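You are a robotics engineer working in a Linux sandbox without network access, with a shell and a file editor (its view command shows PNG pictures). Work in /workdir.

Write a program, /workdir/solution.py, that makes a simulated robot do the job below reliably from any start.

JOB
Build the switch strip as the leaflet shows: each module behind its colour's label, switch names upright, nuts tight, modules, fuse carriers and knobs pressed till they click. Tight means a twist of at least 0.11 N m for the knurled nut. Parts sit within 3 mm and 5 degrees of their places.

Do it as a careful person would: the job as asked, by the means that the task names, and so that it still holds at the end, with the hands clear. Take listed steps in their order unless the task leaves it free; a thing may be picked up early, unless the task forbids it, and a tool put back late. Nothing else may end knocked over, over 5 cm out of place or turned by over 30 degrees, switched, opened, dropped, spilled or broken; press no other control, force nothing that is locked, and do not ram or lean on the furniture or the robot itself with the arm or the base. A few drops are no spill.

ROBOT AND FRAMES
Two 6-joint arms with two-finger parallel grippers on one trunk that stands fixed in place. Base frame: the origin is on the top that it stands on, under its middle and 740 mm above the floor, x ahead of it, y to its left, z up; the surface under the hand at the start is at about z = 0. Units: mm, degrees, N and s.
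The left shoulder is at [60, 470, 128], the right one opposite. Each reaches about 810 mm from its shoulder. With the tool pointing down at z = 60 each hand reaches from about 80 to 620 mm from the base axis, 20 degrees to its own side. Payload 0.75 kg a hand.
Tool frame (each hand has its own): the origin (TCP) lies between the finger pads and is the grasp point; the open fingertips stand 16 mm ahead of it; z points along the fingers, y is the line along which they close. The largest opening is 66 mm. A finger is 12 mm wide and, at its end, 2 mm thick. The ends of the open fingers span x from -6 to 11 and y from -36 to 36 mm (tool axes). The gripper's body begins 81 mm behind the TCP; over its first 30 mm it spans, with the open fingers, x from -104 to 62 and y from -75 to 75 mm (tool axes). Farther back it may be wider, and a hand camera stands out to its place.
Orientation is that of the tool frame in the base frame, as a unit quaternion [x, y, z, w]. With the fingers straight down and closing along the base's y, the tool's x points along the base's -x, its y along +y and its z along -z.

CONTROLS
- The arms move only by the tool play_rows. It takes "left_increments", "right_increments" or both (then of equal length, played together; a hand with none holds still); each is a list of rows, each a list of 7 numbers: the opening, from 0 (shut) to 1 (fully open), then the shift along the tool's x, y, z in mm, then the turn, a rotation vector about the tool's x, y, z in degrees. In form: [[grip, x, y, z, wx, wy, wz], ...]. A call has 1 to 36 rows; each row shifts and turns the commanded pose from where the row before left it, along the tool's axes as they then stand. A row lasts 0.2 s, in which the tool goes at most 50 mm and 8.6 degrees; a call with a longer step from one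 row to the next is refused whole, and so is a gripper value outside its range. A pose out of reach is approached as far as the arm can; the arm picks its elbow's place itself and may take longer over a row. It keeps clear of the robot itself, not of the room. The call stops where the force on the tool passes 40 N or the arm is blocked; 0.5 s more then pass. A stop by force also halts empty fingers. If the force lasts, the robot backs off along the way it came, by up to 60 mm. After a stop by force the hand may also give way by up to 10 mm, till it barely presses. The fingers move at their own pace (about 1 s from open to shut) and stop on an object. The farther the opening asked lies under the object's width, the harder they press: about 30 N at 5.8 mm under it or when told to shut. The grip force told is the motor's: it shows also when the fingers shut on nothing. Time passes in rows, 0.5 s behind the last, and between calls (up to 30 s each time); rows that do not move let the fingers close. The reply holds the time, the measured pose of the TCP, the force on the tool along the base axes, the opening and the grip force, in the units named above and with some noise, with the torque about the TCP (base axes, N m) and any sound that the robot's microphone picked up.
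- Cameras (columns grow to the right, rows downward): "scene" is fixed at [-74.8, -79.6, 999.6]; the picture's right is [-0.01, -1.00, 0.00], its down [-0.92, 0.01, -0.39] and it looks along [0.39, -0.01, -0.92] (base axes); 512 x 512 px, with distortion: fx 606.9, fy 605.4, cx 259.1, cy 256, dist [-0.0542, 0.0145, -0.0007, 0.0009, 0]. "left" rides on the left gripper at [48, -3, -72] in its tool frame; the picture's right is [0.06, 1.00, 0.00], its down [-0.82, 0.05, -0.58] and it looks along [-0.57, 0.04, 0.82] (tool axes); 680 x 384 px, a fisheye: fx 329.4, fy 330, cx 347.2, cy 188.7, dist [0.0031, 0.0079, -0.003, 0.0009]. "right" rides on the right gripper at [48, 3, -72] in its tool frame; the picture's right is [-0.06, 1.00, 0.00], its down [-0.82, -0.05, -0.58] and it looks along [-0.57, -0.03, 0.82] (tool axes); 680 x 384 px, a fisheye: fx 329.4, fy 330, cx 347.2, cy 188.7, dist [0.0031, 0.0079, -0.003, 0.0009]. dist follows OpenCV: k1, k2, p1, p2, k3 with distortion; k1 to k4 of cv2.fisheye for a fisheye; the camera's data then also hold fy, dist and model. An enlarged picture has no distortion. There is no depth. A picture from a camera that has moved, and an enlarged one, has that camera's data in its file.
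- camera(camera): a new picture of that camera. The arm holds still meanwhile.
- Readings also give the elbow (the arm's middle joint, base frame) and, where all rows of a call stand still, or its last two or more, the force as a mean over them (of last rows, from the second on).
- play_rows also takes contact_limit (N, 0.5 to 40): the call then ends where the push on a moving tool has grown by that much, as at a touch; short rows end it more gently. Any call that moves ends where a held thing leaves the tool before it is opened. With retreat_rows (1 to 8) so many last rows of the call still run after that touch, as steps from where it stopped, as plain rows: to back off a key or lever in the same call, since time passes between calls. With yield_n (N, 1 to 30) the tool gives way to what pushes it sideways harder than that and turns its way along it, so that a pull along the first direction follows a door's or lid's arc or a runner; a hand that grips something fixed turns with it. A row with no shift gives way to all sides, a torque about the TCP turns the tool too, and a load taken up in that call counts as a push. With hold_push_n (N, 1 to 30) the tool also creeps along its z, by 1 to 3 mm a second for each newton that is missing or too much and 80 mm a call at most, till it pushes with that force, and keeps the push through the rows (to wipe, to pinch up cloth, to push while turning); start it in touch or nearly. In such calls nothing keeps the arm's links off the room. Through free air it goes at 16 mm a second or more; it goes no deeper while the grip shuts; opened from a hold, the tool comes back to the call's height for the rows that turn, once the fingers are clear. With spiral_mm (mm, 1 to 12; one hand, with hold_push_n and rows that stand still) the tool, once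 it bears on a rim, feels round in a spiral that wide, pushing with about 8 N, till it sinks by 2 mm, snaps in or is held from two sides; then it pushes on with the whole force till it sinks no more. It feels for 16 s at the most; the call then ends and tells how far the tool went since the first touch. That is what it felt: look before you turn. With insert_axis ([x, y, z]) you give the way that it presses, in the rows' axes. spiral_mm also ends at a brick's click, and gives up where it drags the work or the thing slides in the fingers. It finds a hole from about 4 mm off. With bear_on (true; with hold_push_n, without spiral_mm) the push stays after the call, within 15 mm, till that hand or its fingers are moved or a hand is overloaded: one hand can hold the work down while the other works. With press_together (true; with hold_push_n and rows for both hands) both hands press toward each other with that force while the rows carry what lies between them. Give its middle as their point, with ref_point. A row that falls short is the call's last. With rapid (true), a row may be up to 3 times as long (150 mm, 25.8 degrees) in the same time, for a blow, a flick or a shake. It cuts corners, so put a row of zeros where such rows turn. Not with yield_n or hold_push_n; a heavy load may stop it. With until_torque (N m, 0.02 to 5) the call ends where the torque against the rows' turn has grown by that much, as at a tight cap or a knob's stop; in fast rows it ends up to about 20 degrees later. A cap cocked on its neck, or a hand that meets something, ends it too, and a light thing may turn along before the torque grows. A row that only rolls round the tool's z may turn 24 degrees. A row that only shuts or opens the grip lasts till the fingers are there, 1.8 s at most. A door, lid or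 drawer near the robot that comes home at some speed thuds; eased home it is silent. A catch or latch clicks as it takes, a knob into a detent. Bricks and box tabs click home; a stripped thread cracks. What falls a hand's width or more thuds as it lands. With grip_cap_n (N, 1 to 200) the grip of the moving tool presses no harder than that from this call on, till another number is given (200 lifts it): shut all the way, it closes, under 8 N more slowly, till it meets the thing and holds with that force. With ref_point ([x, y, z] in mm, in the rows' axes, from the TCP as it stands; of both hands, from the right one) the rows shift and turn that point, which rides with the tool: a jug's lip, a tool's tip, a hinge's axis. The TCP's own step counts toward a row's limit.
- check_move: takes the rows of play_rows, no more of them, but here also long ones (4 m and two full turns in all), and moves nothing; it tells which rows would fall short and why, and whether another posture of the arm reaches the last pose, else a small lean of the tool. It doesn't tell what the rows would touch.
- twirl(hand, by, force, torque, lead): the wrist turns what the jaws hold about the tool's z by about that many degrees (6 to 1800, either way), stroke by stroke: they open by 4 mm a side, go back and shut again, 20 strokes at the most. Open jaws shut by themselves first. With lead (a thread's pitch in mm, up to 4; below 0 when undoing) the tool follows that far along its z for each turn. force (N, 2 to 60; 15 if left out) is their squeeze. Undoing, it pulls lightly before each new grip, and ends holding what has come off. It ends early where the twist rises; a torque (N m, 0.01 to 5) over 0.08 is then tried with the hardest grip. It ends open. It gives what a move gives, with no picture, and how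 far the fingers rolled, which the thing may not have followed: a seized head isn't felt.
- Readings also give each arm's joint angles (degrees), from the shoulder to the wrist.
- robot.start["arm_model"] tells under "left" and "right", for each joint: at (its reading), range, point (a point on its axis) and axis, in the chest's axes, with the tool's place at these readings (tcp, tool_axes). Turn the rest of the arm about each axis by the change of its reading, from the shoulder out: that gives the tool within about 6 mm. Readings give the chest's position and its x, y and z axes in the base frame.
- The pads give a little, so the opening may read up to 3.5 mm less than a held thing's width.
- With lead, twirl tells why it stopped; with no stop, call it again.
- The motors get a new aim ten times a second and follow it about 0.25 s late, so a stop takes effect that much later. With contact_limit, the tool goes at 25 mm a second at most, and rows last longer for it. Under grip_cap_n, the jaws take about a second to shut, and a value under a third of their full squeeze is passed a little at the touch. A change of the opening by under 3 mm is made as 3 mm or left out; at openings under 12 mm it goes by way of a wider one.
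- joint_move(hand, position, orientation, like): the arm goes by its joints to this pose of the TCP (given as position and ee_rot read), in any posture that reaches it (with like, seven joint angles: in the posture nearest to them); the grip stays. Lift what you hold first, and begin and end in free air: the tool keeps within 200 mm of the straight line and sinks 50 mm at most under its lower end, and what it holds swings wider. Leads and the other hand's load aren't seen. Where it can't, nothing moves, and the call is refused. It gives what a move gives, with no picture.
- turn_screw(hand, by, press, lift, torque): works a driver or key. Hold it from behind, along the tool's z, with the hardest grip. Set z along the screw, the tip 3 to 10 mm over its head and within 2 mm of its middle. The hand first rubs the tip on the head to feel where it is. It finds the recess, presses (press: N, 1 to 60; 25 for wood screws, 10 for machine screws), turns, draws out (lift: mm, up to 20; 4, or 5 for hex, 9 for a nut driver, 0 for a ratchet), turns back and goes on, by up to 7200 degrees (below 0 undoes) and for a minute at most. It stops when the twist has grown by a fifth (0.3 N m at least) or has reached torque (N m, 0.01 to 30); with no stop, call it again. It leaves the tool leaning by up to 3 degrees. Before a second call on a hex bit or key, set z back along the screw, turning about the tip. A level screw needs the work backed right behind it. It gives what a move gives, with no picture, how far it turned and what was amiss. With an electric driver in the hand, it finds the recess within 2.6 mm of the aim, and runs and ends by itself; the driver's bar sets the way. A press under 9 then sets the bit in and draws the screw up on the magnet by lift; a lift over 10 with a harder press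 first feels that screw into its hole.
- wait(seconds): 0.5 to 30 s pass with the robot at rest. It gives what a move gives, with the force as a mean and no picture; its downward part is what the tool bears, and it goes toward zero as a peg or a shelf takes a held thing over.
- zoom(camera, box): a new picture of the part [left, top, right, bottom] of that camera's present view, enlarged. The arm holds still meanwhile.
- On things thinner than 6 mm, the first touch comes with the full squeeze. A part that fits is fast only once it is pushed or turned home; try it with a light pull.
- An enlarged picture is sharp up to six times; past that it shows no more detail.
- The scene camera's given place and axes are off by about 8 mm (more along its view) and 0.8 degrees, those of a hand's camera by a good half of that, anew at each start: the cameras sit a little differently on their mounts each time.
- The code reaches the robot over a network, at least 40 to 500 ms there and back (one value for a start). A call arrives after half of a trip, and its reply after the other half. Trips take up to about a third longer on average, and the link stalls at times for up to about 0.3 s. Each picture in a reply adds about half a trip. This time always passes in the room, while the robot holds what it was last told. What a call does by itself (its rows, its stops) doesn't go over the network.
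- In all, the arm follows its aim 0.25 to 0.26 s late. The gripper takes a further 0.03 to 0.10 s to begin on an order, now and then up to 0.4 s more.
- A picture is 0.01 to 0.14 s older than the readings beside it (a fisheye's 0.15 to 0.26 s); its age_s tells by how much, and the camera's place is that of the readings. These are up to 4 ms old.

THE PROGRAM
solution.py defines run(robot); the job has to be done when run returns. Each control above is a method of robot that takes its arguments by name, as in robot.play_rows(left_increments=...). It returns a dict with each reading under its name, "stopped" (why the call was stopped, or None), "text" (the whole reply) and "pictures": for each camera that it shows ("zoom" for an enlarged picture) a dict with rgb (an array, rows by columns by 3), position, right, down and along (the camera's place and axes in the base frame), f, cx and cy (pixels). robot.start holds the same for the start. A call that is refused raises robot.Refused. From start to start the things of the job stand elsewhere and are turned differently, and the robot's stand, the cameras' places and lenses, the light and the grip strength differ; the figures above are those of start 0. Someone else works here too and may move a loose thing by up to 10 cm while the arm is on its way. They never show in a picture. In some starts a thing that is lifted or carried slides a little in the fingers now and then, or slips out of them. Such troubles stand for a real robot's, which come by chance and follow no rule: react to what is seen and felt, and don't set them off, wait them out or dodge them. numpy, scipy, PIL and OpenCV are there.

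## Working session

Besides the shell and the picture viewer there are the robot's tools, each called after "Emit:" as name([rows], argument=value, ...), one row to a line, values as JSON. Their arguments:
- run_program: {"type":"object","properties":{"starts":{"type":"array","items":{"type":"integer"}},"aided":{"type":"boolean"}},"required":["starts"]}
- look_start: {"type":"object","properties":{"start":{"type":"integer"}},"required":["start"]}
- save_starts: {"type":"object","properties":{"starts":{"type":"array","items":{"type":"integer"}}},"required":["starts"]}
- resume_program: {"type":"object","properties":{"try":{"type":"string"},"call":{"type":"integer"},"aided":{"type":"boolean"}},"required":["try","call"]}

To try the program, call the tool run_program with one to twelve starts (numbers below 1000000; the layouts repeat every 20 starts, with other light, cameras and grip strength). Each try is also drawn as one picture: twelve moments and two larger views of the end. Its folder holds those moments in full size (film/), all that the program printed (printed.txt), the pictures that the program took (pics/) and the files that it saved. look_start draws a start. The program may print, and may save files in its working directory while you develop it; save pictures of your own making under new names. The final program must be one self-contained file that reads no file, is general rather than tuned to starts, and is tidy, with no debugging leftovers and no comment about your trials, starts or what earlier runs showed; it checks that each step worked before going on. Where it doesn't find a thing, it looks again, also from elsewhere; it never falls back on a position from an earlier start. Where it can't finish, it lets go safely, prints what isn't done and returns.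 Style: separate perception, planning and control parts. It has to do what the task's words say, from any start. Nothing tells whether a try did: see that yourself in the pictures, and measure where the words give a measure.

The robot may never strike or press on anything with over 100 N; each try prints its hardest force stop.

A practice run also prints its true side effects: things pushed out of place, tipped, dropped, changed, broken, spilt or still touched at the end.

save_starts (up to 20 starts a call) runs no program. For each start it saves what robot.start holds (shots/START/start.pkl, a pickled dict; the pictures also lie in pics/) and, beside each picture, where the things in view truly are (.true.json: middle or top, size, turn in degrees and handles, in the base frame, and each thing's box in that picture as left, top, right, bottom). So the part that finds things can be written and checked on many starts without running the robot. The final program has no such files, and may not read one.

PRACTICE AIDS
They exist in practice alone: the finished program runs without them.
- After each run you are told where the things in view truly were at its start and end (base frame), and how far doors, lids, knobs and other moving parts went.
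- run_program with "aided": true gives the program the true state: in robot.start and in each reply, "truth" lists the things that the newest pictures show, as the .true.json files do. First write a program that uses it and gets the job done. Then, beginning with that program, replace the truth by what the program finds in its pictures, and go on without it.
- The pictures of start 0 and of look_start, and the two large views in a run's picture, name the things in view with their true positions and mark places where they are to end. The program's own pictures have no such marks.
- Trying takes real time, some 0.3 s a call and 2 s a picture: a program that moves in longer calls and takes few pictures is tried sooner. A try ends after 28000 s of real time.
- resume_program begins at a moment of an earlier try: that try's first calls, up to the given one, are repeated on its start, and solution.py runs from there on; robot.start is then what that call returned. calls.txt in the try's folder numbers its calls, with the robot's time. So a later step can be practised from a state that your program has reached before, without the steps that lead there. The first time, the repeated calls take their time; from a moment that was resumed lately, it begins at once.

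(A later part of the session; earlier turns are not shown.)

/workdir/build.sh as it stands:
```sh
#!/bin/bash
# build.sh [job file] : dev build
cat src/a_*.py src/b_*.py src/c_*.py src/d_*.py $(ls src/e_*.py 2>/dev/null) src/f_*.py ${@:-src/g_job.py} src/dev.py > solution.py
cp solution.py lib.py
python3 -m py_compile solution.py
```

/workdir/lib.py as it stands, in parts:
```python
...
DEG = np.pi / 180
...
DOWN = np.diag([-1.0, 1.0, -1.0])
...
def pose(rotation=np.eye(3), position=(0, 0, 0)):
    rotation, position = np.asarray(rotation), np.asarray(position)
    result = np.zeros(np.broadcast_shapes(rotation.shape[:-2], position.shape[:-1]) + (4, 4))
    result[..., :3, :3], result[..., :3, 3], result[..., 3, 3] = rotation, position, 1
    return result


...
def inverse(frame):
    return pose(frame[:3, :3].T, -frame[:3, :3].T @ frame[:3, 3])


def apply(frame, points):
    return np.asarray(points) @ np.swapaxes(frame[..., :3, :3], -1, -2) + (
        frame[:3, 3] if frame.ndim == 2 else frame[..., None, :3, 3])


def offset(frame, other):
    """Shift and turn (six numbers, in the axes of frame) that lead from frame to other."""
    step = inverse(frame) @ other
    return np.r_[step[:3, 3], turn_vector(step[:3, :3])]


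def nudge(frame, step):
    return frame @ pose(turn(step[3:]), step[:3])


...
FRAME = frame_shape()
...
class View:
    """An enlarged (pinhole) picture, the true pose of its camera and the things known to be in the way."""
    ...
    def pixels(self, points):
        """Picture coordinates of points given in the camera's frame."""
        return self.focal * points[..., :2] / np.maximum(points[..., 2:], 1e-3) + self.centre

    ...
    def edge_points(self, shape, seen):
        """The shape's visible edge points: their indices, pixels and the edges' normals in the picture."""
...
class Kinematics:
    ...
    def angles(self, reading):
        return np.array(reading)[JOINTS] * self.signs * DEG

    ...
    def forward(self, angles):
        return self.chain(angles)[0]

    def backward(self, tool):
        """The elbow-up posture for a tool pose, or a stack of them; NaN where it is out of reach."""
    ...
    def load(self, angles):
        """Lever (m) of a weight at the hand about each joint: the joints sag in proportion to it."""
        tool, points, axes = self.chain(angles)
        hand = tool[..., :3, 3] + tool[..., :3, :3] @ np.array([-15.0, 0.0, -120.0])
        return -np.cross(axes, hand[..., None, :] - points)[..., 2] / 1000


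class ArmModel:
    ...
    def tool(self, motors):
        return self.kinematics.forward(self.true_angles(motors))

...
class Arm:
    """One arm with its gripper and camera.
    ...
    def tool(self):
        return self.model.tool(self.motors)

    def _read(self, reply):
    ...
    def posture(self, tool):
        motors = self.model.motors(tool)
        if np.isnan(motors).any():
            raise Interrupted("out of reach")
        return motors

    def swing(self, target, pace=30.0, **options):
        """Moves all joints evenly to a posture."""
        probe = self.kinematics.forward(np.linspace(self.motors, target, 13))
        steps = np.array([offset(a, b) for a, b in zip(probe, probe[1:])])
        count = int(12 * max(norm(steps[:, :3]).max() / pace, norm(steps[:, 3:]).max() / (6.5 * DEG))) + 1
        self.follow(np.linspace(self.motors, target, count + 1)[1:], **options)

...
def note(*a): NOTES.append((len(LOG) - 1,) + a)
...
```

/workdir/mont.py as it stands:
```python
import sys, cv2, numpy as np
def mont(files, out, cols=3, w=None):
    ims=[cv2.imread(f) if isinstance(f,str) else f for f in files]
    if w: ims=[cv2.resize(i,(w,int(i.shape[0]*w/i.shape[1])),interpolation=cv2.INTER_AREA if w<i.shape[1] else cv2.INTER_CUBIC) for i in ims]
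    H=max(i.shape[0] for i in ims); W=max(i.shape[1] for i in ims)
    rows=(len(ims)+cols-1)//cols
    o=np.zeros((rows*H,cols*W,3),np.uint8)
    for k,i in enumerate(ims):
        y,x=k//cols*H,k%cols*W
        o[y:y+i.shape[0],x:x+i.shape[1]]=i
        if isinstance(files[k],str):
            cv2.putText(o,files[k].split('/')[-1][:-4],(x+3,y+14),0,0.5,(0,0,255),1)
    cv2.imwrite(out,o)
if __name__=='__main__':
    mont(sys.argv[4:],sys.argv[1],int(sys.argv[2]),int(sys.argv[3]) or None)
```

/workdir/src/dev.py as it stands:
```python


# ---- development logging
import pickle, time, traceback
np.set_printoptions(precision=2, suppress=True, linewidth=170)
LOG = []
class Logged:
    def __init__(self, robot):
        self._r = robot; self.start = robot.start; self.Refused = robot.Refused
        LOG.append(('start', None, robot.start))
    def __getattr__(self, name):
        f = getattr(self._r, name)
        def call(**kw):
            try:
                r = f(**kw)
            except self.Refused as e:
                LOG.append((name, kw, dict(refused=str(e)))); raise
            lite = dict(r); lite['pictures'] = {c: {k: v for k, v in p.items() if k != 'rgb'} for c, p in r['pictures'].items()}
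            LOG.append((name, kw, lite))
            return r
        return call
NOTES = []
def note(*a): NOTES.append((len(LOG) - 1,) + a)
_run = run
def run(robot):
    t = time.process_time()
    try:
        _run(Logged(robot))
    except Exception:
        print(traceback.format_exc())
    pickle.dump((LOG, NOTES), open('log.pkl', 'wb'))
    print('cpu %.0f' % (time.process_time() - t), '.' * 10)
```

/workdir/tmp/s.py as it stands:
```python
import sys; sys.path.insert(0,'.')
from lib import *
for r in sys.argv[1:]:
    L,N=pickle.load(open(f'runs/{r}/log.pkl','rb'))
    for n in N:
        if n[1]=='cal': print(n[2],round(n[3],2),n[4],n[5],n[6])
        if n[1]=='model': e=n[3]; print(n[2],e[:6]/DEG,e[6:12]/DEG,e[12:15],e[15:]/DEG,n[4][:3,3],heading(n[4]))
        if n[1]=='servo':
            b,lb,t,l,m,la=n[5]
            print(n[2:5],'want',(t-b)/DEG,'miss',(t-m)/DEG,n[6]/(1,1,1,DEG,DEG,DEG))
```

```bash
cd /workdir && python3 - <<'E'
from lib import *
L,N=pickle.load(open(f'runs/007_start0/log.pkl','rb'))
class R: start=L[0][2]
a=Arm(R,'right'); K=a.kinematics
for i in list(range(23,50)):
    n,kw,r=L[i]
    if n=='play_rows':
        T=K.forward(K.angles(r['right_joint angles'])); P=pose(Rotation.from_quat(r['right_ee_rot']).as_matrix(),r['right_position'])
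        print(i,r['clock'],r['right_joint angles'],r['right_position'],r['right_ee_rot'],r['right_opening'],offset(T,P)/(1,1,1,DEG,DEG,DEG), r['right_ft_force'])
print(L[28][2]['text'])
E
```

```text
23 50.6 [44.6, -27.4, 0.0, 133.8, 2.5, 71.7, 44.4] [203.5, -317.1, 137.6] [0.004, 1.0, 0.026, -0.002] 66.0 [-0.31  0.09 -0.07  0.05 -0.09 -0.09] [-1.1, 1.3, 3.5]
24 51.7 [44.6, -27.4, 0.0, 133.8, 2.5, 71.7, 44.4] [203.5, -317.1, 137.6] [0.004, 1.0, 0.026, -0.002] 66.0 [-0.31  0.09 -0.07  0.05 -0.09 -0.09] [-1.1, 3.0, 3.9]
25 52.7 [44.6, -27.4, 0.0, 133.8, 2.5, 71.7, 44.4] [203.5, -317.1, 137.6] [0.004, 1.0, 0.026, -0.002] 66.0 [-0.31  0.09 -0.07  0.05 -0.09 -0.09] [-0.5, 1.3, 3.5]
28 55.3 [44.7, -27.3, 0.0, 133.8, 2.2, 71.7, 44.4] [204.1, -317.5, 137.4] [0.003, 1.0, 0.024, -0.001] 48.0 [-0.48  0.15 -0.27  0.01 -0.08 -0.02] [2.1, 0.8, 2.3]
29 56.4 [44.7, -27.3, 0.0, 133.8, 2.2, 71.7, 44.4] [204.1, -317.5, 137.4] [0.003, 1.0, 0.024, -0.001] 48.0 [-0.48  0.15 -0.27  0.01 -0.08 -0.02] [1.7, 0.7, 3.2]
32 58.7 [44.6, -27.3, 0.0, 133.8, 2.5, 71.7, 44.3] [203.1, -317.3, 137.3] [0.003, 1.0, 0.026, -0.003] 30.0 [ 0.1  -0.13 -0.14 -0.02 -0.04 -0.11] [0.2, 2.4, 2.0]
33 59.8 [44.6, -27.3, 0.0, 133.8, 2.5, 71.7, 44.3] [203.1, -317.3, 137.3] [0.003, 1.0, 0.026, -0.003] 30.0 [ 0.1  -0.13 -0.14 -0.02 -0.04 -0.11] [0.0, 2.9, 3.6]
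36 62.0 [44.7, -27.3, 0.0, 133.9, 2.2, 71.7, 44.3] [203.7, -317.7, 136.9] [0.003, 1.0, 0.024, -0.002] 12.0 [-0.43  0.3  -0.28 -0.06 -0.03  0.08] [1.6, -0.3, 4.1]
37 63.0 [44.7, -27.3, 0.0, 133.9, 2.2, 71.7, 44.3] [203.7, -317.7, 136.9] [0.003, 1.0, 0.024, -0.002] 12.0 [-0.43  0.3  -0.28 -0.06 -0.03  0.08] [2.6, 1.3, 3.9]
40 65.7 [44.7, -27.3, 0.0, 133.9, 2.2, 71.5, 44.2] [204.0, -317.6, 136.5] [0.002, 1.0, 0.024, -0.001] 65.5 [-0.23 -0.11  0.13  0.08  0.    0.07] [1.6, 0.4, 2.5]
41 68.6 [57.6, 19.3, 0.0, 87.2, 0.9, 70.9, 57.8] [299.8, -87.0, 107.3] [0.005, 1.0, 0.024, 0.006] 65.5 [-0.09 -0.24 -0.58 -0.09 -0.02  0.1 ] [-4.7, -7.8, -1.1]
42 70.1 [57.0, 19.2, 0.0, 87.2, 1.9, 71.3, 57.6] [300.0, -88.4, 107.6] [0.011, 1.0, 0.025, -0.002] 65.5 [ 0.22  0.18 -0.05  0.05 -0.06  0.09] [1.9, 5.3, -3.2]
43 71.5 [57.0, 18.8, 0.0, 87.3, 1.4, 70.9, 57.2] [302.0, -88.5, 110.2] [0.005, 1.0, 0.029, 0.004] 65.5 [ 0.16  0.13 -0.01 -0.08  0.05 -0.05] [7.4, 9.7, -0.4]
44 73.0 [57.0, 18.8, 0.0, 87.4, 2.0, 71.2, 57.5] [299.8, -88.5, 110.0] [0.01, 1.0, 0.029, -0.001] 65.5 [-0.13  0.35 -0.31 -0.1  -0.08  0.04] [0.8, 0.3, 2.8]
45 74.5 [57.0, 18.9, 0.0, 87.4, 1.6, 70.5, 57.3] [302.2, -87.3, 108.9] [0.008, 0.999, 0.03, 0.004] 65.5 [-0.1   0.25  0.09  0.07 -0.01  0.13] [-3.3, -7.2, -1.1]
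46 75.9 [57.6, 18.3, 0.0, 88.1, 2.4, 70.0, 57.7] [295.6, -84.9, 110.6] [0.008, 0.999, 0.038, 0.001] 65.5 [-0.53  0.05 -0.37 -0.1  -0.12  0.06] [6.3, 7.7, -1.6]
47 77.4 [57.7, 18.1, 0.0, 88.1, 1.4, 69.7, 58.1] [297.4, -85.0, 111.8] [0.008, 0.999, 0.036, 0.009] 65.5 [ 0.35  0.35 -0.01  0.05  0.02  0.08] [5.1, 8.3, -0.8]
48 78.8 [57.7, 17.9, 0.0, 88.3, 2.0, 69.6, 58.0] [295.6, -84.7, 111.9] [0.009, 0.999, 0.039, 0.006] 65.5 [ 0.2   0.05  0.48  0.1  -0.07  0.1 ] [4.5, 8.5, 0.1]
49 80.2 [57.6, 18.0, 0.0, 88.4, 1.8, 69.6, 57.9] [297.3, -85.7, 111.8] [0.008, 0.999, 0.038, 0.007] 65.5 [-0.57  0.36 -0.73 -0.06 -0.11  0.05] [-5.3, -8.1, -0.5]
clock: 55.3
left_position: [295.9, 480.1, 249.6]
left_ee_rot: [0.003, 1.0, -0.007, -0.003]
left_ft_force: [6.8, -0.8, 3.5]
left_mean force: [5.65, -1.46, 4.02]
left_ft_torque: [0.03, 0.09, 0.08]
left_opening: 66.0
left_gripper_force: 0.0
left_joint angles: [-3.1, -22.9, 0.0, 108.7, 0.8, 94.6, -3.4]
left_elbow: [-1.9, 467.2, 427.9]
right_position: [204.1, -317.5, 137.4]
right_ee_rot: [0.003, 1.0, 0.024, -0.001]
right_ft_force: [2.1, 0.8, 2.3]
right_mean force: [1.21, 0.86, 3.47]
right_ft_torque: [-0.03, 0.13, 0.09]
right_opening: 48.0
right_gripper_force: 0.0
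right_joint angles: [44.7, -27.3, 0.0, 133.8, 2.2, 71.7, 44.4]
right_elbow: [0.1, -529.8, 422.0]
right joints allow a turn about the tool's z of: [130.0, -220.0]
chest position: [0.1, 0.1, 128.0]
chest axes: [[1.0, 0.0, 0.0], [0.0, 1.0, 0.0], [0.0, 0.0, 1.0]]
```

```bash
cd /workdir && cat > e3.py <<'E'
def run(robot):
    a=Arm(robot,'right'); a.swing(a.posture(pose(DOWN,[300,-250,130])))
    def P(tag,rows,**k):
        r=robot.play_rows(right_increments=[[float(x) for x in w] for w in rows],**k); note('t',tag); a._read(r)
    for n in (20,2):
        for k in range(6): P(f'A{n}',[[1,(8 if k%2 else -8)/n,0,0,0,0,0]]*n)
    for k in range(12): P('B',[[1,.2,0,0,0,0,0]])
    for k in range(6): P('B0',[[1,0.001,0,0,0,0,0]])
    for k in range(6): P('C',[[.8 if k%2==0 else 1,0,0,0,0,0,0]])
    for k in range(4): P('C2',[[.8 if k%2==0 else 1,0,0,0,0,0,0]]*3)
    for k in range(3): robot.wait(seconds=10); note('t','wait')
    K=a.kinematics
    for k in range(8):
        amp=np.linspace(1.6,.5,24)*(-1)**(np.arange(24)+k); q=a.motors
        cs=np.vstack([q,q+amp[:,None]*a.FRICTION,q]); Ps=K.forward(cs)
        P('D',[[1,*(offset(u,v)/(1,1,1,DEG,DEG,DEG))] for u,v in zip(Ps,Ps[1:])])
        if k>=4: P('x',[[1,*np.random.normal(size=3)*0,0,0,0]])
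    for k in range(6):
        amp=np.repeat(np.linspace(1.6,.5,16)*(-1)**(np.arange(16)+k),2); q=a.motors
        cs=np.vstack([q,q+amp[:,None]*a.FRICTION,q]); Ps=K.forward(cs)
        P('D2',[[1,*(offset(u,v)/(1,1,1,DEG,DEG,DEG))] for u,v in zip(Ps,Ps[1:])])
E
./build.sh e3.py; cat > tmp/s3.py <<'E'
import sys; sys.path.insert(0,'.')
from lib import *
r,h=sys.argv[1:3]
L,N=pickle.load(open(f'runs/{r}/log.pkl','rb')); tags={n[0]:n[2] for n in N}
class R: start=L[0][2]
a=Arm(R,h); K=a.kinematics
C=K.forward(a.motors); prev=a.motors; pc=a.motors
for i,(n,kw,rep) in enumerate(L):
    if n in('play_rows','wait'):
        for row in kw.get(f'{h}_increments',[]): C=nudge(C,np.array(row[1:])*(1,1,1,DEG,DEG,DEG))
        a._read(rep); c=K.backward(C)
        print(i,tags.get(i),rep['clock'],rep[h+'_position'],'lead',(c-a.motors)/DEG,offset(K.forward(a.motors),C)/(1,1,1,DEG,DEG,DEG)); prev=a.motors; pc=c
E
```

```text
(no output)
```

Emit:
run_program(starts=[0], aided=true)

```text
start 0: the program ran to its end; ended at 200 s after 62 calls; force stops 0; side effects: none; picture: runs/008_start0/film.png
truly, at the start (base frame, mm): brass fascia middle [446.0, -132.0, 7.0], turned -89.0 degrees; red switch module middle [432.0, -339.0, 20.0], turned -100.0 degrees; yellow switch module middle [363.0, 101.0, 20.0], turned -115.0 degrees; blue switch module middle [139.0, 102.0, 20.0], turned -93.0 degrees; green switch module middle [254.0, 78.0, 20.0], turned -85.0 degrees; white pilot lamp middle [327.0, -411.0, 12.0], turned 113.0 degrees; orange fuse holder middle [284.0, 201.0, 12.0], turned 50.0 degrees; brown fuse holder middle [206.0, -229.0, 12.0], turned -44.0 degrees; black dimmer module middle [138.0, -285.0, 30.0], turned -119.0 degrees; teal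 dimmer module middle [415.0, 177.0, 12.0], turned -7.0 degrees; orange fuse carrier middle [311.0, -299.0, 14.0], turned -55.0 degrees; brown fuse carrier middle [298.0, -228.0, 14.0], turned -125.0 degrees; knurled nut middle [287.0, -6.0, 5.0], turned -113.0 degrees; knurled nut middle [293.0, -75.0, 5.0], turned -108.0 degrees; dimmer knob middle [292.0, -156.0, 9.0], turned -111.0 degrees; dimmer knob middle [231.0, 2.0, 9.0], turned -82.0 degrees
truly, at the end (base frame, mm): brass fascia middle [446.0, -132.0, 7.0], turned -89.0 degrees; red switch module middle [432.0, -339.0, 20.0], turned -100.0 degrees; yellow switch module middle [363.0, 101.0, 20.0], turned -115.0 degrees; blue switch module middle [139.0, 102.0, 20.0], turned -93.0 degrees; green switch module middle [254.0, 78.0, 20.0], turned -85.0 degrees; white pilot lamp middle [327.0, -411.0, 12.0], turned 113.0 degrees; orange fuse holder middle [284.0, 201.0, 12.0], turned 50.0 degrees; brown fuse holder middle [206.0, -229.0, 12.0], turned -44.0 degrees; black dimmer module middle [138.0, -285.0, 30.0], turned -119.0 degrees; teal dimmer module middle [415.0, 177.0, 12.0], turned -7.0 degrees; orange fuse carrier middle [311.0, -299.0, 14.0], turned -55.0 degrees; brown fuse carrier middle [298.0, -228.0, 14.0], turned -125.0 degrees; knurled nut middle [287.0, -6.0, 5.0], turned -113.0 degrees; knurled nut middle [293.0, -75.0, 5.0], turned -108.0 degrees; dimmer knob middle [292.0, -156.0, 9.0], turned -111.0 degrees; dimmer knob middle [231.0, 2.0, 9.0], turned -82.0 degrees
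cpu 0 ..........
```

```bash
cd /workdir && python3 tmp/s3.py 008_start0 right
```

```text
1 None 2.1 [300.2, -248.9, 130.9] lead [-0.53 -0.54  0.57 -0.03 -0.08 -0.35] [-0.04 -4.14 -0.25 -0.01 -0.06  0.17]
2 A20 7.0 [304.5, -253.1, 130.9] lead [-0.37  0.61 -0.76 -0.08  0.31 -0.09] [-3.75  0.11 -0.25  0.17  0.07  0.25]
3 A20 11.8 [302.7, -253.1, 130.1] lead [ 0.33 -0.42  0.27 -0.05  0.1   0.55] [ 2.45  0.08 -1.07  0.   -0.07  0.2 ]
4 A20 16.6 [304.5, -253.1, 131.4] lead [-0.4   0.67 -0.74 -0.04  0.29 -0.09] [-3.76  0.07  0.22  0.18  0.14  0.3 ]
5 A20 21.5 [303.1, -253.1, 129.6] lead [ 0.39 -0.43  0.18 -0.07  0.32  0.55] [ 2.85  0.11 -1.57  0.09  0.    0.13]
6 A20 26.3 [304.6, -253.4, 131.2] lead [-0.33  0.65 -0.76 -0.06  0.29 -0.09] [-3.64  0.38  0.02  0.17  0.1   0.23]
7 A20 31.1 [303.2, -253.7, 129.5] lead [ 0.46 -0.45  0.18 -0.04  0.22  0.65] [ 2.92  0.69 -1.66 -0.01 -0.05  0.18]
8 A2 32.4 [304.0, -254.1, 130.0] lead [-0.32  0.64 -0.99 -0.05  0.37 -0.09] [-4.25  1.07 -1.18  0.06 -0.01  0.21]
9 A2 33.6 [302.9, -253.3, 129.8] lead [ 0.39 -0.44  0.23 -0.07  0.15  0.65] [ 2.63  0.33 -1.36  0.01 -0.09  0.23]
10 A2 34.9 [304.6, -252.8, 131.0] lead [-0.42  0.55 -0.68 -0.05  0.28 -0.19] [-3.64 -0.23 -0.18  0.14  0.08  0.21]
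11 A2 36.2 [302.7, -252.1, 130.7] lead [ 0.21 -0.42  0.39 -0.06  0.11  0.45] [ 2.46 -0.9  -0.48  0.1   0.02  0.22]
12 A2 37.4 [304.5, -252.8, 130.9] lead [-0.43  0.59 -0.74 -0.06  0.34 -0.19] [-3.78 -0.19 -0.25  0.17  0.1   0.22]
13 A2 38.6 [303.3, -252.7, 129.9] lead [ 0.34 -0.53  0.35 -0.04  0.16  0.55] [ 3.01 -0.28 -1.27  0.02 -0.04  0.19]
14 B 39.7 [303.2, -252.7, 130.4] lead [ 0.36 -0.46  0.37 -0.05  0.15  0.57] [ 3.12 -0.28 -0.77  0.08  0.02  0.2 ]
15 B 40.9 [301.9, -253.0, 130.2] lead [ 0.27 -0.35  0.2  -0.05  0.13  0.5 ] [ 2.03  0.   -0.98  0.02 -0.05  0.21]
16 B 41.9 [301.9, -253.0, 130.2] lead [ 0.3  -0.38  0.23 -0.05  0.12  0.52] [ 2.23  0.   -0.98  0.02 -0.05  0.21]
17 B 42.9 [301.8, -253.0, 130.2] lead [ 0.31 -0.4   0.26 -0.06  0.11  0.55] [ 2.34  0.   -0.98  0.02 -0.06  0.22]
18 B 43.9 [301.8, -253.0, 130.2] lead [ 0.33 -0.42  0.29 -0.06  0.11  0.57] [ 2.54  0.   -0.98  0.02 -0.06  0.22]
19 B 45.1 [301.8, -253.0, 130.2] lead [ 0.36 -0.45  0.32 -0.06  0.1   0.59] [ 2.74  0.   -0.98  0.02 -0.06  0.22]
20 B 46.2 [301.7, -253.2, 130.0] lead [ 0.39 -0.46  0.3  -0.05  0.11  0.62] [ 2.83  0.21 -1.13  0.   -0.07  0.21]
21 B 47.2 [301.6, -253.2, 129.9] lead [ 0.41 -0.47  0.28 -0.06  0.17  0.64] [ 2.95  0.19 -1.25  0.03 -0.05  0.21]
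22 B 48.3 [301.6, -253.2, 129.9] lead [ 0.43 -0.49  0.31 -0.06  0.16  0.67] [ 3.15  0.19 -1.24  0.03 -0.05  0.21]
23 B 49.3 [301.6, -253.2, 129.9] lead [ 0.46 -0.52  0.34 -0.06  0.16  0.69] [ 3.35  0.19 -1.24  0.03 -0.05  0.21]
24 B 50.4 [300.9, -252.9, 130.7] lead [ 0.36 -0.32  0.27 -0.07  0.21  0.61] [ 2.83 -0.08 -0.46  0.15  0.08  0.23]
25 B 51.4 [300.9, -252.9, 130.7] lead [ 0.39 -0.35  0.3  -0.07  0.2   0.64] [ 3.03 -0.08 -0.46  0.15  0.08  0.23]
26 B0 52.5 [300.9, -252.9, 130.7] lead [ 0.39 -0.35  0.3  -0.07  0.2   0.64] [ 3.03 -0.08 -0.46  0.15  0.08  0.23]
27 B0 53.5 [300.9, -252.9, 130.7] lead [ 0.39 -0.35  0.3  -0.07  0.2   0.64] [ 3.04 -0.08 -0.46  0.15  0.08  0.23]
28 B0 54.5 [300.9, -252.9, 130.7] lead [ 0.39 -0.35  0.3  -0.07  0.2   0.64] [ 3.04 -0.08 -0.46  0.15  0.08  0.23]
29 B0 55.5 [300.9, -252.9, 130.7] lead [ 0.39 -0.35  0.3  -0.07  0.2   0.64] [ 3.04 -0.08 -0.46  0.15  0.08  0.23]
30 B0 56.6 [300.9, -252.9, 130.7] lead [ 0.39 -0.35  0.3  -0.07  0.2   0.64] [ 3.04 -0.08 -0.46  0.15  0.08  0.23]
31 B0 57.6 [300.9, -252.9, 130.7] lead [ 0.39 -0.35  0.3  -0.07  0.2   0.64] [ 3.04 -0.08 -0.46  0.15  0.08  0.23]
32 C 59.0 [300.7, -253.1, 130.6] lead [ 0.39 -0.31  0.25 -0.07  0.2   0.64] [ 2.84  0.12 -0.52  0.14  0.07  0.22]
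33 C 60.2 [300.4, -253.3, 130.6] lead [ 0.39 -0.21  0.13 -0.07  0.29  0.64] [ 2.55  0.31 -0.53  0.19  0.11  0.23]
34 C 61.5 [300.3, -253.6, 130.6] lead [ 0.4  -0.16  0.07 -0.06  0.29  0.64] [ 2.44  0.6  -0.55  0.18  0.12  0.21]
35 C 62.7 [299.7, -253.1, 130.7] lead [ 0.28 -0.14  0.07 -0.08  0.28  0.54] [ 1.86  0.1  -0.46  0.19  0.1   0.24]
36 C 63.9 [298.6, -252.8, 130.5] lead [ 0.28 -0.14  0.03 -0.37  0.16  0.54] [ 0.78 -0.22 -0.64  0.29 -0.2   0.13]
37 C 65.2 [298.7, -252.8, 130.5] lead [ 0.29 -0.15  0.04 -0.37  0.16  0.54] [ 0.87 -0.22 -0.64  0.29 -0.19  0.12]
38 C2 66.8 [298.7, -252.7, 130.5] lead [ 0.28 -0.15  0.05 -0.37  0.17  0.54] [ 0.87 -0.31 -0.64  0.3  -0.19  0.13]
39 C2 68.5 [298.8, -252.7, 130.5] lead [ 0.29 -0.13  0.02 -0.37  0.24  0.54] [ 0.98 -0.33 -0.65  0.34 -0.14  0.12]
40 C2 70.1 [299.2, -253.5, 130.5] lead [ 0.28 -0.14  0.03 -0.11  0.15  0.44] [ 1.33  0.44 -0.65  0.11 -0.04  0.12]
41 C2 72.2 [299.3, -253.4, 130.5] lead [ 0.28 -0.15  0.05 -0.11  0.17  0.44] [ 1.43  0.35 -0.64  0.12 -0.03  0.12]
42 wait 83.0 [299.3, -253.4, 130.5] lead [ 0.28 -0.15  0.05 -0.11  0.17  0.44] [ 1.43  0.35 -0.64  0.12 -0.03  0.12]
43 wait 93.8 [299.2, -253.4, 130.5] lead [ 0.27 -0.15  0.04 -0.12  0.16  0.44] [ 1.33  0.35 -0.64  0.12 -0.04  0.12]
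44 wait 104.7 [299.2, -253.4, 130.5] lead [ 0.27 -0.15  0.04 -0.12  0.16  0.44] [ 1.33  0.35 -0.64  0.12 -0.04  0.12]
45 D 110.6 [298.0, -253.7, 131.1] lead [ 0.13  0.09 -0.11 -0.04  0.07  0.14] [ 0.15  0.66 -0.05  0.06  0.01 -0.01]
46 D 116.4 [295.9, -253.0, 132.1] lead [-0.05  0.35 -0.2  -0.33 -0.1  -0.06] [-1.97 -0.04  0.97  0.26 -0.18 -0.13]
47 D 122.3 [297.5, -252.6, 130.9] lead [-0.03  0.09 -0.14 -0.12  0.21 -0.06] [-0.39 -0.43 -0.2   0.19  0.04 -0.07]
48 D 128.1 [298.0, -253.0, 131.4] lead [ 0.04  0.14 -0.11 -0.04  0.2   0.14] [ 0.13 -0.02  0.27  0.19  0.15  0.09]
49 D 134.0 [296.7, -253.2, 131.0] lead [-0.01  0.23 -0.28 -0.17  0.16  0.04] [-1.13  0.17 -0.11  0.19 -0.03 -0.01]
50 x 135.0 [296.7, -253.2, 131.0] lead [-0.01  0.23 -0.28 -0.17  0.16  0.04] [-1.13  0.17 -0.11  0.19 -0.03 -0.01]
51 D 140.8 [296.8, -252.3, 130.7] lead [-0.08  0.19 -0.3  -0.25  0.38  0.04] [-1.05 -0.73 -0.45  0.35  0.03  0.03]
52 x 141.9 [296.9, -252.3, 130.7] lead [-0.07  0.18 -0.3  -0.24  0.39  0.04] [-0.96 -0.73 -0.45  0.35  0.04  0.02]
53 D 147.8 [296.6, -253.2, 130.7] lead [-0.02  0.17 -0.28 -0.18  0.14  0.04] [-1.21  0.16 -0.44  0.14 -0.09  0.  ]
54 x 148.8 [296.6, -253.2, 130.7] lead [-0.02  0.17 -0.28 -0.18  0.14  0.04] [-1.21  0.16 -0.44  0.14 -0.09  0.  ]
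55 D 154.6 [297.3, -252.0, 132.0] lead [-0.1   0.26 -0.13 -0.16  0.28  0.04] [-0.53 -1.03  0.86  0.39  0.2   0.09]
56 x 155.6 [297.3, -252.0, 131.9] lead [-0.1   0.25 -0.13 -0.16  0.28  0.04] [-0.53 -1.03  0.76  0.39  0.19  0.09]
57 D2 163.1 [297.7, -252.6, 131.4] lead [-0.1   0.17 -0.14  0.04  0.27  0.04] [-0.13 -0.43  0.26  0.17  0.24  0.15]
58 D2 170.5 [297.8, -250.7, 130.9] lead [-0.1  -0.18  0.16 -0.36  0.19  0.04] [-0.05 -2.31 -0.23  0.37 -0.1   0.01]
59 D2 177.9 [297.8, -251.4, 131.1] lead [-0.15  0.11 -0.13 -0.13  0.5  -0.06] [-0.07 -1.63 -0.03  0.42  0.27  0.04]
60 D2 185.4 [298.3, -252.0, 130.4] lead [ 0.01 -0.06 -0.09 -0.16  0.41  0.14] [ 0.43 -1.   -0.74  0.29  0.1   0.07]
61 D2 192.8 [296.7, -251.9, 130.2] lead [-0.19  0.03 -0.22 -0.16  0.3  -0.06] [-1.16 -1.11 -0.92  0.19 -0.02  0.08]
62 D2 200.3 [297.0, -252.1, 130.6] lead [-0.15  0.02 -0.13 -0.13  0.2   0.04] [-0.87 -0.93 -0.52  0.15 -0.02  0.14]
```

```bash
cd /workdir && cat > tmp/u.py <<'E'
import sys; sys.path.insert(0,'.')
from lib import *
import json,glob
from mont import mont
def loadpic(f):
    p=json.load(open(f[:-4]+'.json')); p['rgb']=cv2.imread(f)[:,:,::-1].copy()
    for k in('position','right','down','along'): p[k]=np.array(p[k])
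    return p
def loadrun(r):
    L,N=pickle.load(open(f'runs/{r}/log.pkl','rb'))
    class R: start=L[0][2]
    arms={h:Arm(R,h) for h in('left','right')}
    return L,N,arms
def picof(r,i): return loadpic(glob.glob(f'runs/{r}/pics/{i:03d}_zoom.png')[0])
def drawv(v,items,scale=1):
    im=np.clip(v.image,0,255).astype(np.uint8)[:,:,::-1].copy()
    if scale!=1: im=cv2.resize(im,None,fx=scale,fy=scale,interpolation=cv2.INTER_CUBIC)
    for k,(sh,seen) in enumerate(items):
        i,px,n=v.edge_points(sh,seen)
        for p in (px+.5)*scale-.5: cv2.circle(im,(int(p[0]*16),int(p[1]*16)),12,[(0,0,255),(0,255,0),(255,0,255),(255,255,0)][k%4],-1,cv2.LINE_AA,4)
    return im
E
ls runs/007_start0/pics | head -8; python3 - <<'E'
import sys; sys.path.insert(0,'tmp')
from u import *
r='007_start0'; L,N,arms=loadrun(r)
end=[n for n in N if n[1]=='end'][0]
for h in arms: arms[h].model.errors=end[2][h][0]; print(h,end[2][h][0][:12]/DEG,end[2][h][0][12:15])
ims=[]
for n in N:
    if n[1]=='pic' and n[2]=='survey':
        a=arms[n[3]]; v=View(picof(r,n[0]),a.model.tool(n[4])@a.model.mount)
        im=drawv(v,[(FRAME,inverse(v.camera)@end[3])])
        for t in L[0][2]['truth']:
            p=v.pixels(apply(inverse(v.camera),np.array([t['centre']])))[0]
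            if np.abs(p).max()<2000: cv2.drawMarker(im,tuple(p.round().astype(int)),(255,0,255),cv2.MARKER_CROSS,14,1)
        ims.append(im[:450])
mont(ims,'tmp/a.png',2,680)
E
```

```text
000_left.json
000_left.png
000_right.json
000_right.png
000_scene.json
000_scene.png
004_zoom.json
004_zoom.png
left [-2.45  0.47 -0.3   3.61 -3.08  0.87  0.    0.01  0.14  0.1  -0.25  0.  ] [-3.3   5.8  -0.19]
right [-0.28  0.62 -0.38 -1.89  2.85 -0.    0.   -0.99  0.25 -1.41  1.36  0.  ] [-2.74  4.69  2.09]Traceback (most recent call last):
  File "<stdin>", line 9, in <module>
  File "/workdir/tmp/u.py", line 14, in picof
    def picof(r,i): return loadpic(glob.glob(f'runs/{r}/pics/{i:03d}_zoom.png')[0])
                                   ~~~~~~~~~~~~~~~~~~~~~~~~~~~~~~~~~~~~~~~~~~~~^^^
IndexError: list index out of range
```

View /workdir/tmp/a.png

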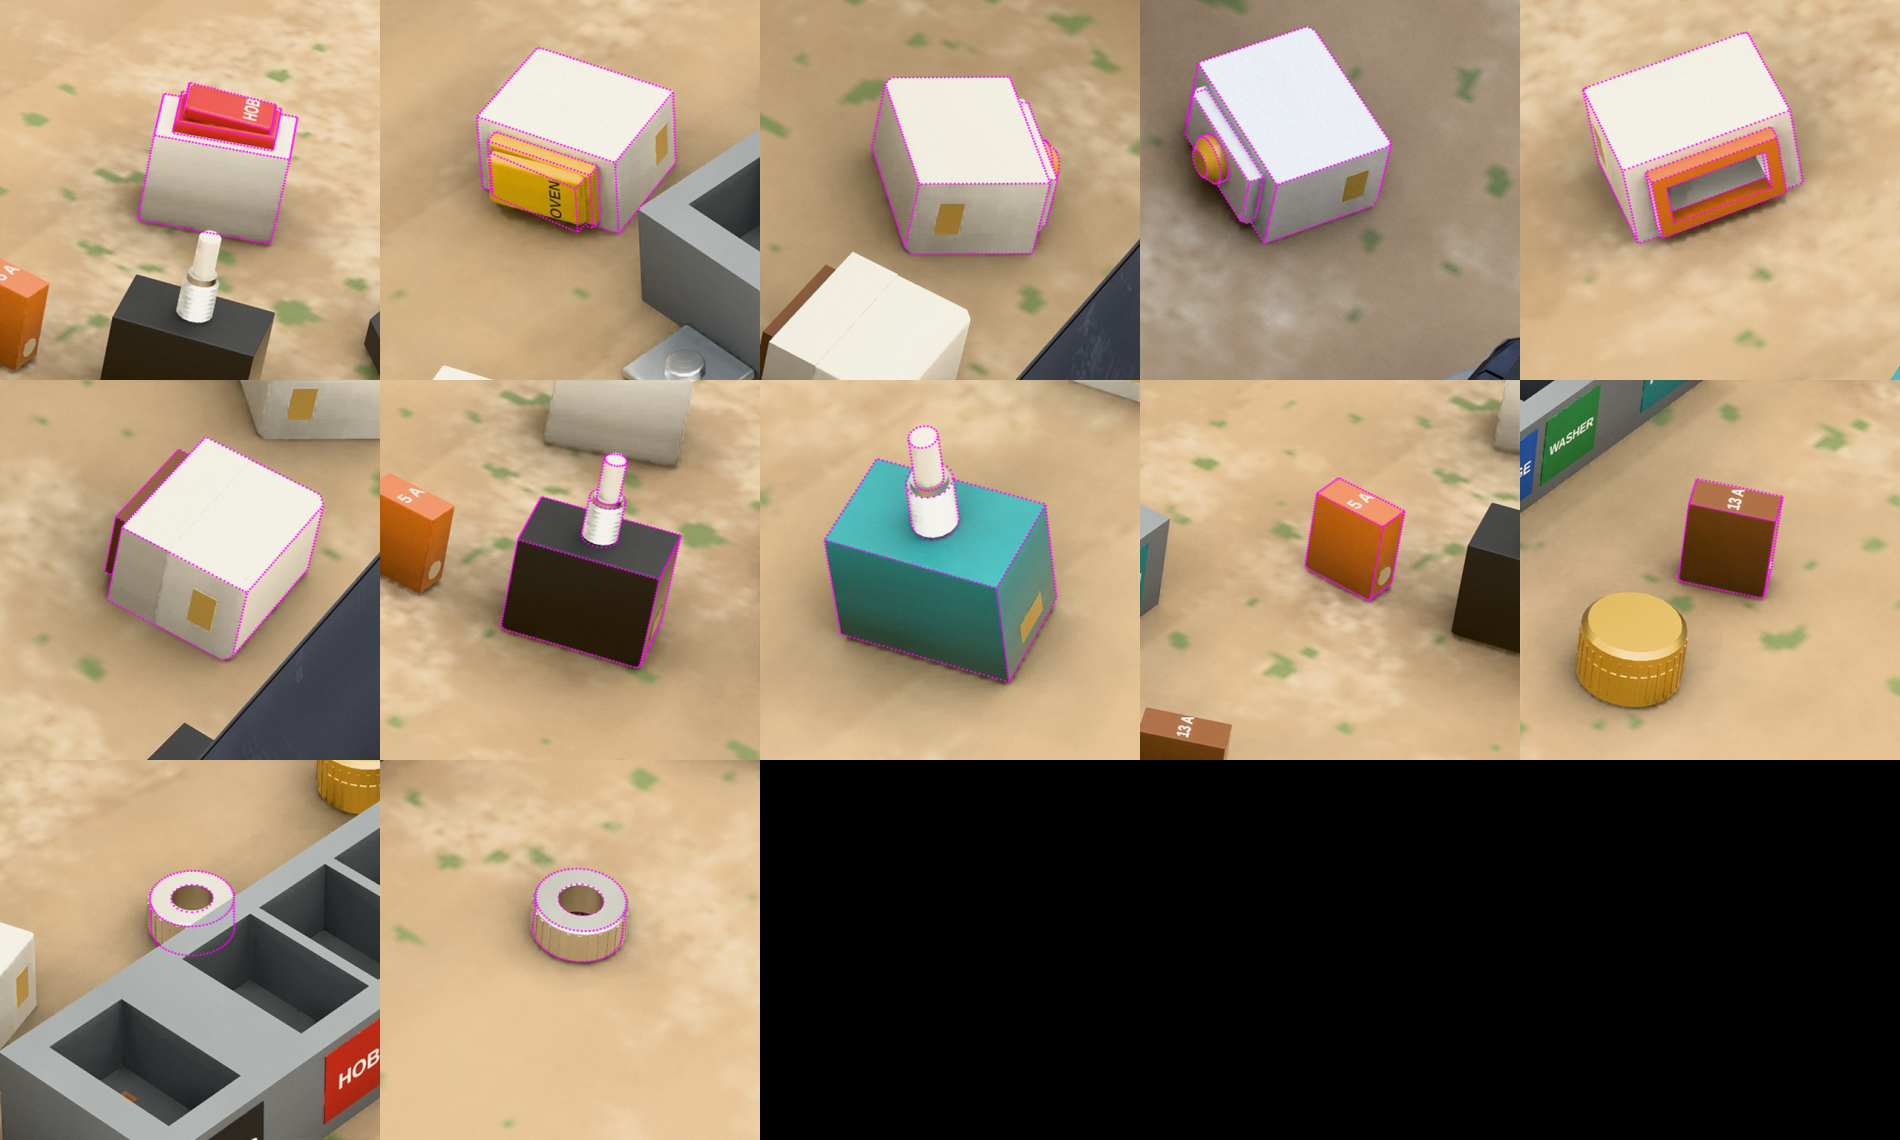

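```bash
cd /workdir && sed -i 's|^def picof.*|def picof(r,i,L=None,_c={}):\n    if r not in _c:\n        L=pickle.load(open(f"runs/{r}/log.pkl","rb"))[0]; fs=sorted(glob.glob(f"runs/{r}/pics/*_zoom.png"),key=lambda f:int(f.split("/")[-1].split("_")[0])); ii=[k for k,l in enumerate(L) if l[0]=="zoom" and "refused" not in l[2]]; _c[r]=dict(zip(ii[::-1],fs[::-1]))\n    return loadpic(_c[r][i])|' tmp/u.py && cat > tmp/s4.py <<'E'
import sys; sys.path.insert(0,'tmp')
from u import *
r=sys.argv[1]; L,N,arms=loadrun(r)
end=[n for n in N if n[1]=='end'][0]
for h in arms: arms[h].model.errors=end[2][h][0]; print(h,end[2][h][0][:12]/DEG,end[2][h][0][12:15])
ims=[]
for n in N:
    if n[1]=='pic' and n[2]=='survey':
        a=arms[n[3]]; v=View(picof(r,n[0]),a.model.tool(n[4])@a.model.mount)
        im=drawv(v,[(FRAME,inverse(v.camera)@end[3])])
        for t in L[0][2]['truth']:
            p=v.pixels(apply(inverse(v.camera),np.array([t['centre']])))[0]
            if np.abs(p).max()<2000: cv2.drawMarker(im,tuple(p.round().astype(int)),(255,0,255),cv2.MARKER_CROSS,14,1)
        ims.append(im)
mont(ims,'tmp/a.png',3,600)
E
python3 tmp/s4.py 007_start0
```

```text
left [-2.45  0.47 -0.3   3.61 -3.08  0.87  0.    0.01  0.14  0.1  -0.25  0.  ] [-3.3   5.8  -0.19]
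right [-0.28  0.62 -0.38 -1.89  2.85 -0.    0.   -0.99  0.25 -1.41  1.36  0.  ] [-2.74  4.69  2.09]
```

View /workdir/tmp/a.png

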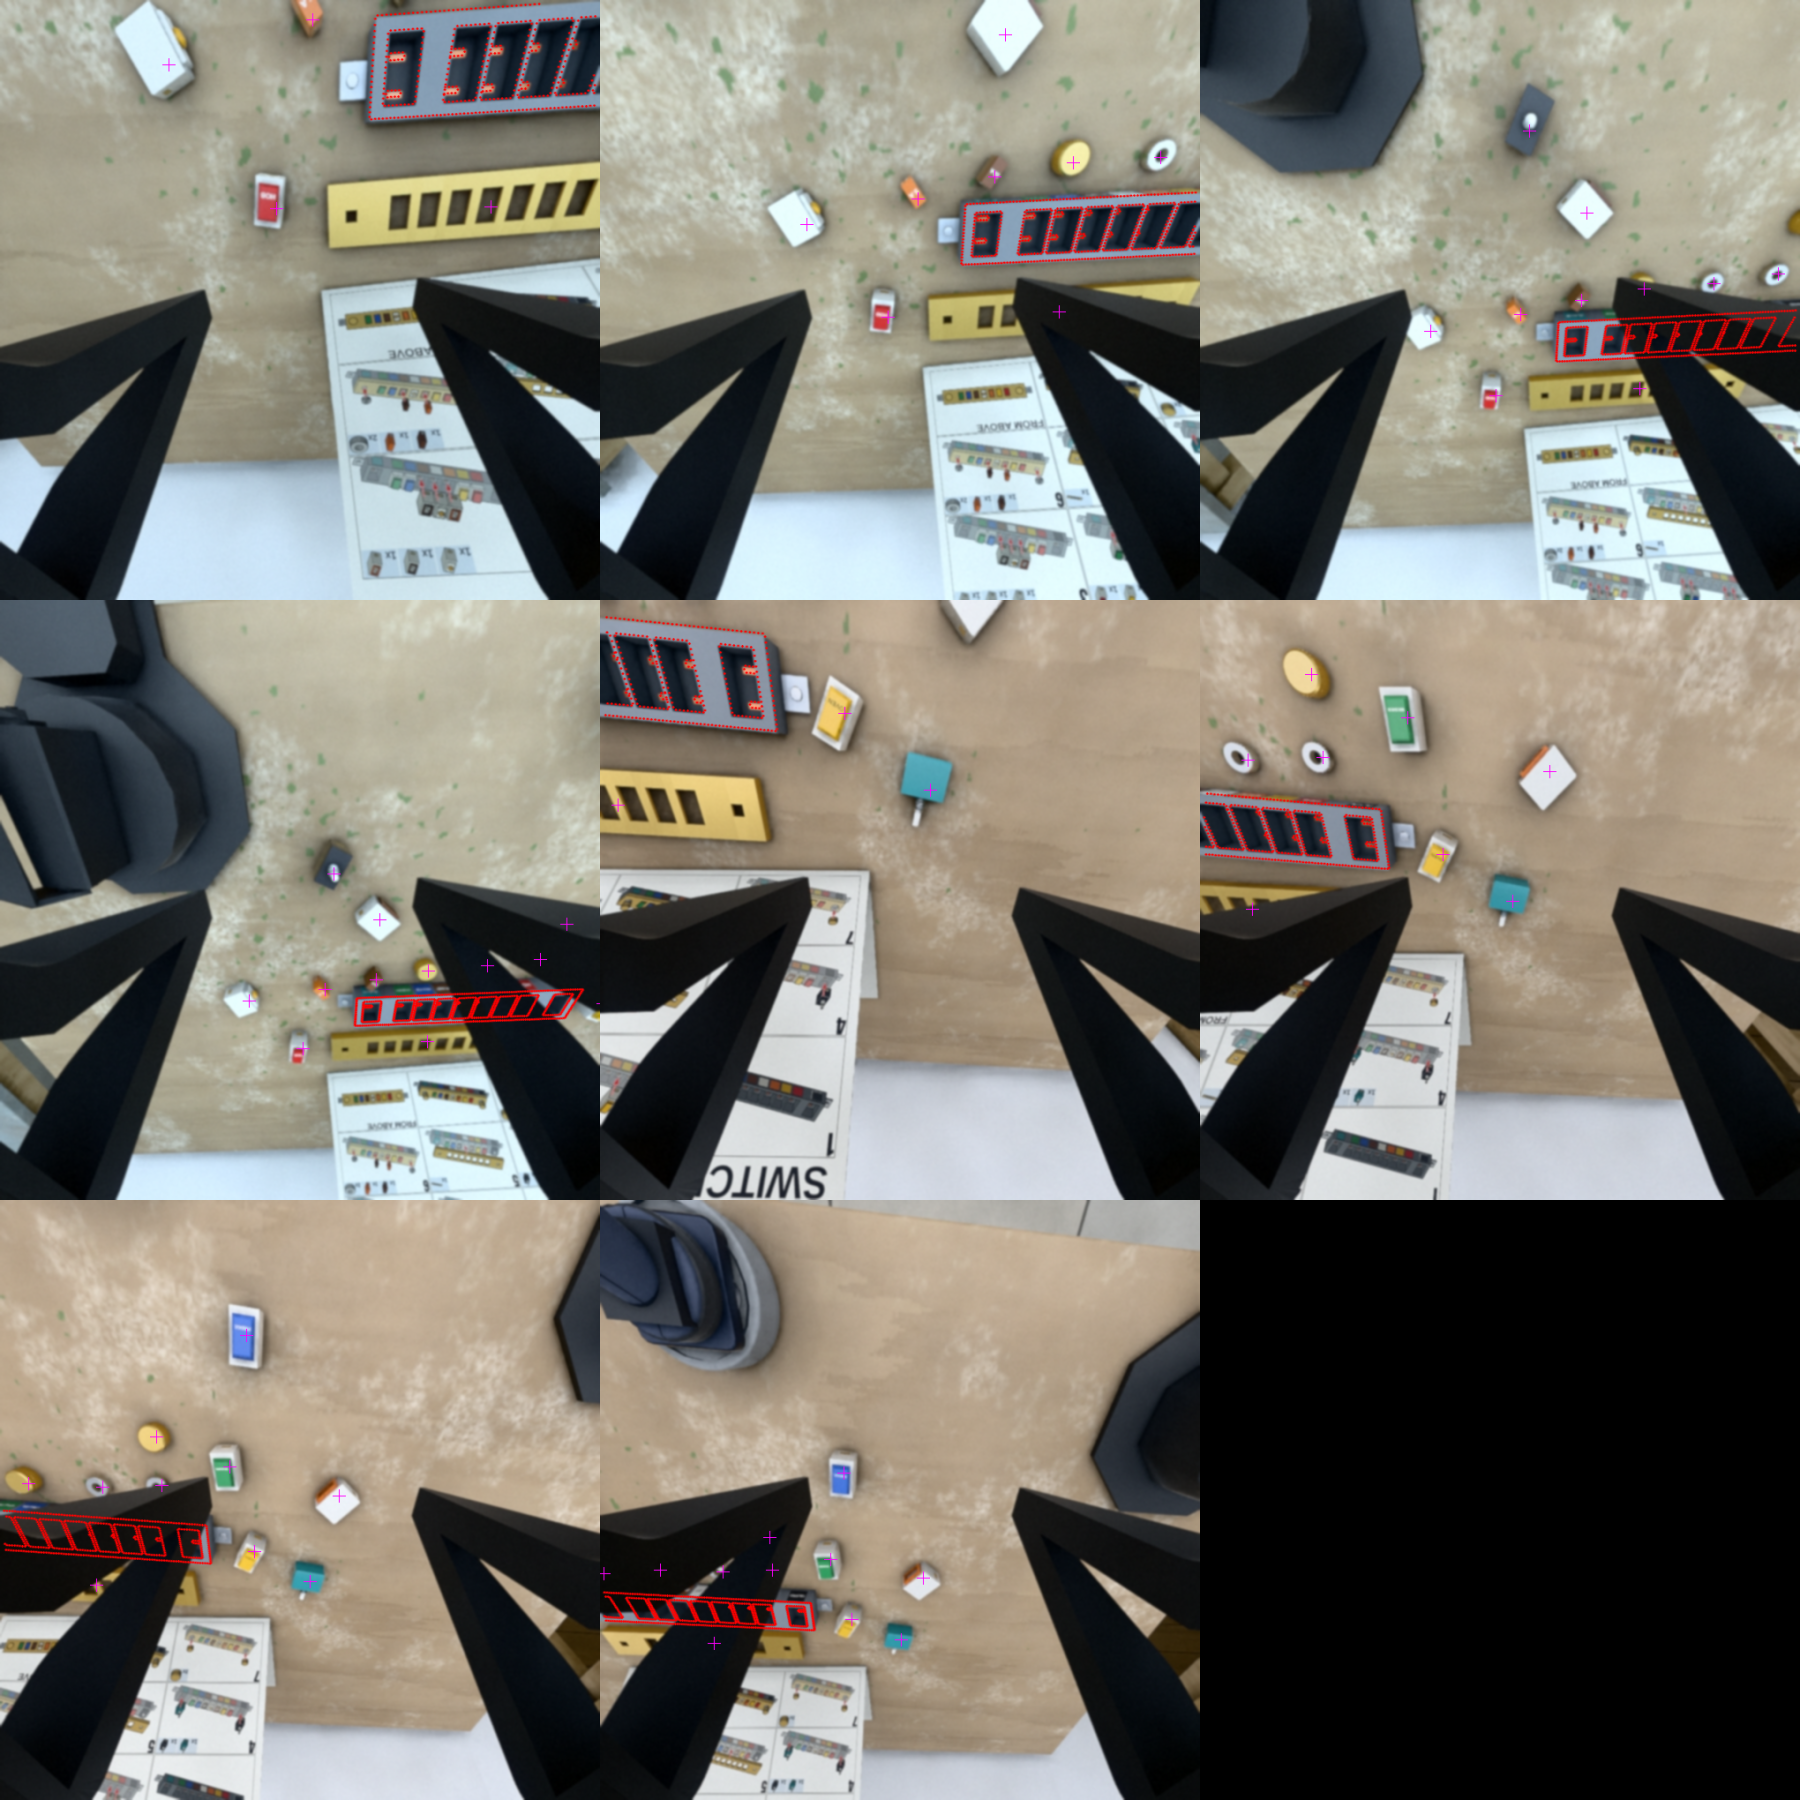

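```bash
cd /workdir && python3 tmp/s.py 007_start1 | grep -v want | cut -c1-200; cat > tmp/s5.py <<'E'
import sys; sys.path.insert(0,'tmp')
from u import *
ims=[]
for r in ('007_start0','007_start1'):
    L,N,arms=loadrun(r)
    for n in N:
        if n[1]=='pic' and n[2].startswith('finger') and n[3]=='right' and r[-1]=='1':
            p=picof(r,n[0]); print(n[2],n[5],p['f'],p['rgb'].shape)
            ims.append((255*(p['rgb'][:,:,::-1]/255.)**.5).astype(np.uint8))
mont(ims,'tmp/a.png',4,480)
E
python3 tmp/s5.py
```

```text
right 0.98 639 [ 0.04  1.39 -0.04  0.09 -0.01  0.07] [ 0.11  0.06 -0.04  0.   -0.01  0.  ]
right 0.99 716 [ 1.44  5.18  0.28  0.22  0.21 -0.07] [-0.03  0.08  0.03  0.02  0.01 -0.03]
right 0.82 673 [-0.51  0.61 -0.02  0.36 -0.11  0.1 ] [ 0.04  0.11  0.02  0.14 -0.05 -0.  ]
right 0.99 376 [ 0.16  0.13  0.17  0.17 -0.09  0.03] [ 0.12  0.04  0.05  0.12 -0.07  0.02]
right 0.94 665 [ 0.25 -0.01 -0.19 -0.05  0.04  0.04] [ 0.07  0.04 -0.07  0.    0.01  0.02]
right [-0.01 -0.16  0.12  1.92 -1.97  1.4 ] [ 0.    0.07  0.36 -0.03 -0.35  0.  ] [-1.35 -0.72 -4.73] [ 0.04 -0.11 -0.06] [351.64 -95.61  -0.07] -89.45963175084424
left 0.96 597 [-3.27  6.29 -0.46  0.05 -0.1   0.14] [-0.05  0.16 -0.26 -0.01 -0.06  0.01]
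left 0.99 691 [-2.05 -2.15 -1.21  0.21  0.05  0.03] [-0.25 -0.4  -0.54  0.03 -0.   -0.01]
left 0.99 645 [ 0.21 -3.51 -0.18  0.03 -0.23 -0.16] [ 0.03 -0.4   0.32  0.05 -0.09  0.01]
left 0.99 373 [-0.58  0.91 -1.34  0.03  0.14  0.16] [-0.28  0.35 -0.85 -0.05  0.1   0.11]
left 0.96 665 [ 1.2  -0.55  1.   -0.2  -0.15 -0.24] [ 0.52 -0.63  0.29 -0.17 -0.07 -0.17]
left [ 0.79 -0.7   0.04 -2.81 -1.79  3.92] [ 0.    0.21 -0.42  2.52 -0.95  0.  ] [0.76 4.08 3.09] [-0.04 -0.52 -0.33] [ 356.92 -101.83    0.65] -90.21739434970766
fingers 65.9 387.0 (680, 680, 3)
fingertips 65.9 656.6 (680, 680, 3)
fingers 48.0 387.0 (680, 680, 3)
fingertips 48.0 656.6 (680, 680, 3)
fingers 30.0 387.0 (680, 680, 3)
fingertips 30.0 656.6 (680, 680, 3)
fingers 12.1 387.0 (680, 680, 3)
fingertips 12.1 656.6 (680, 680, 3)
```

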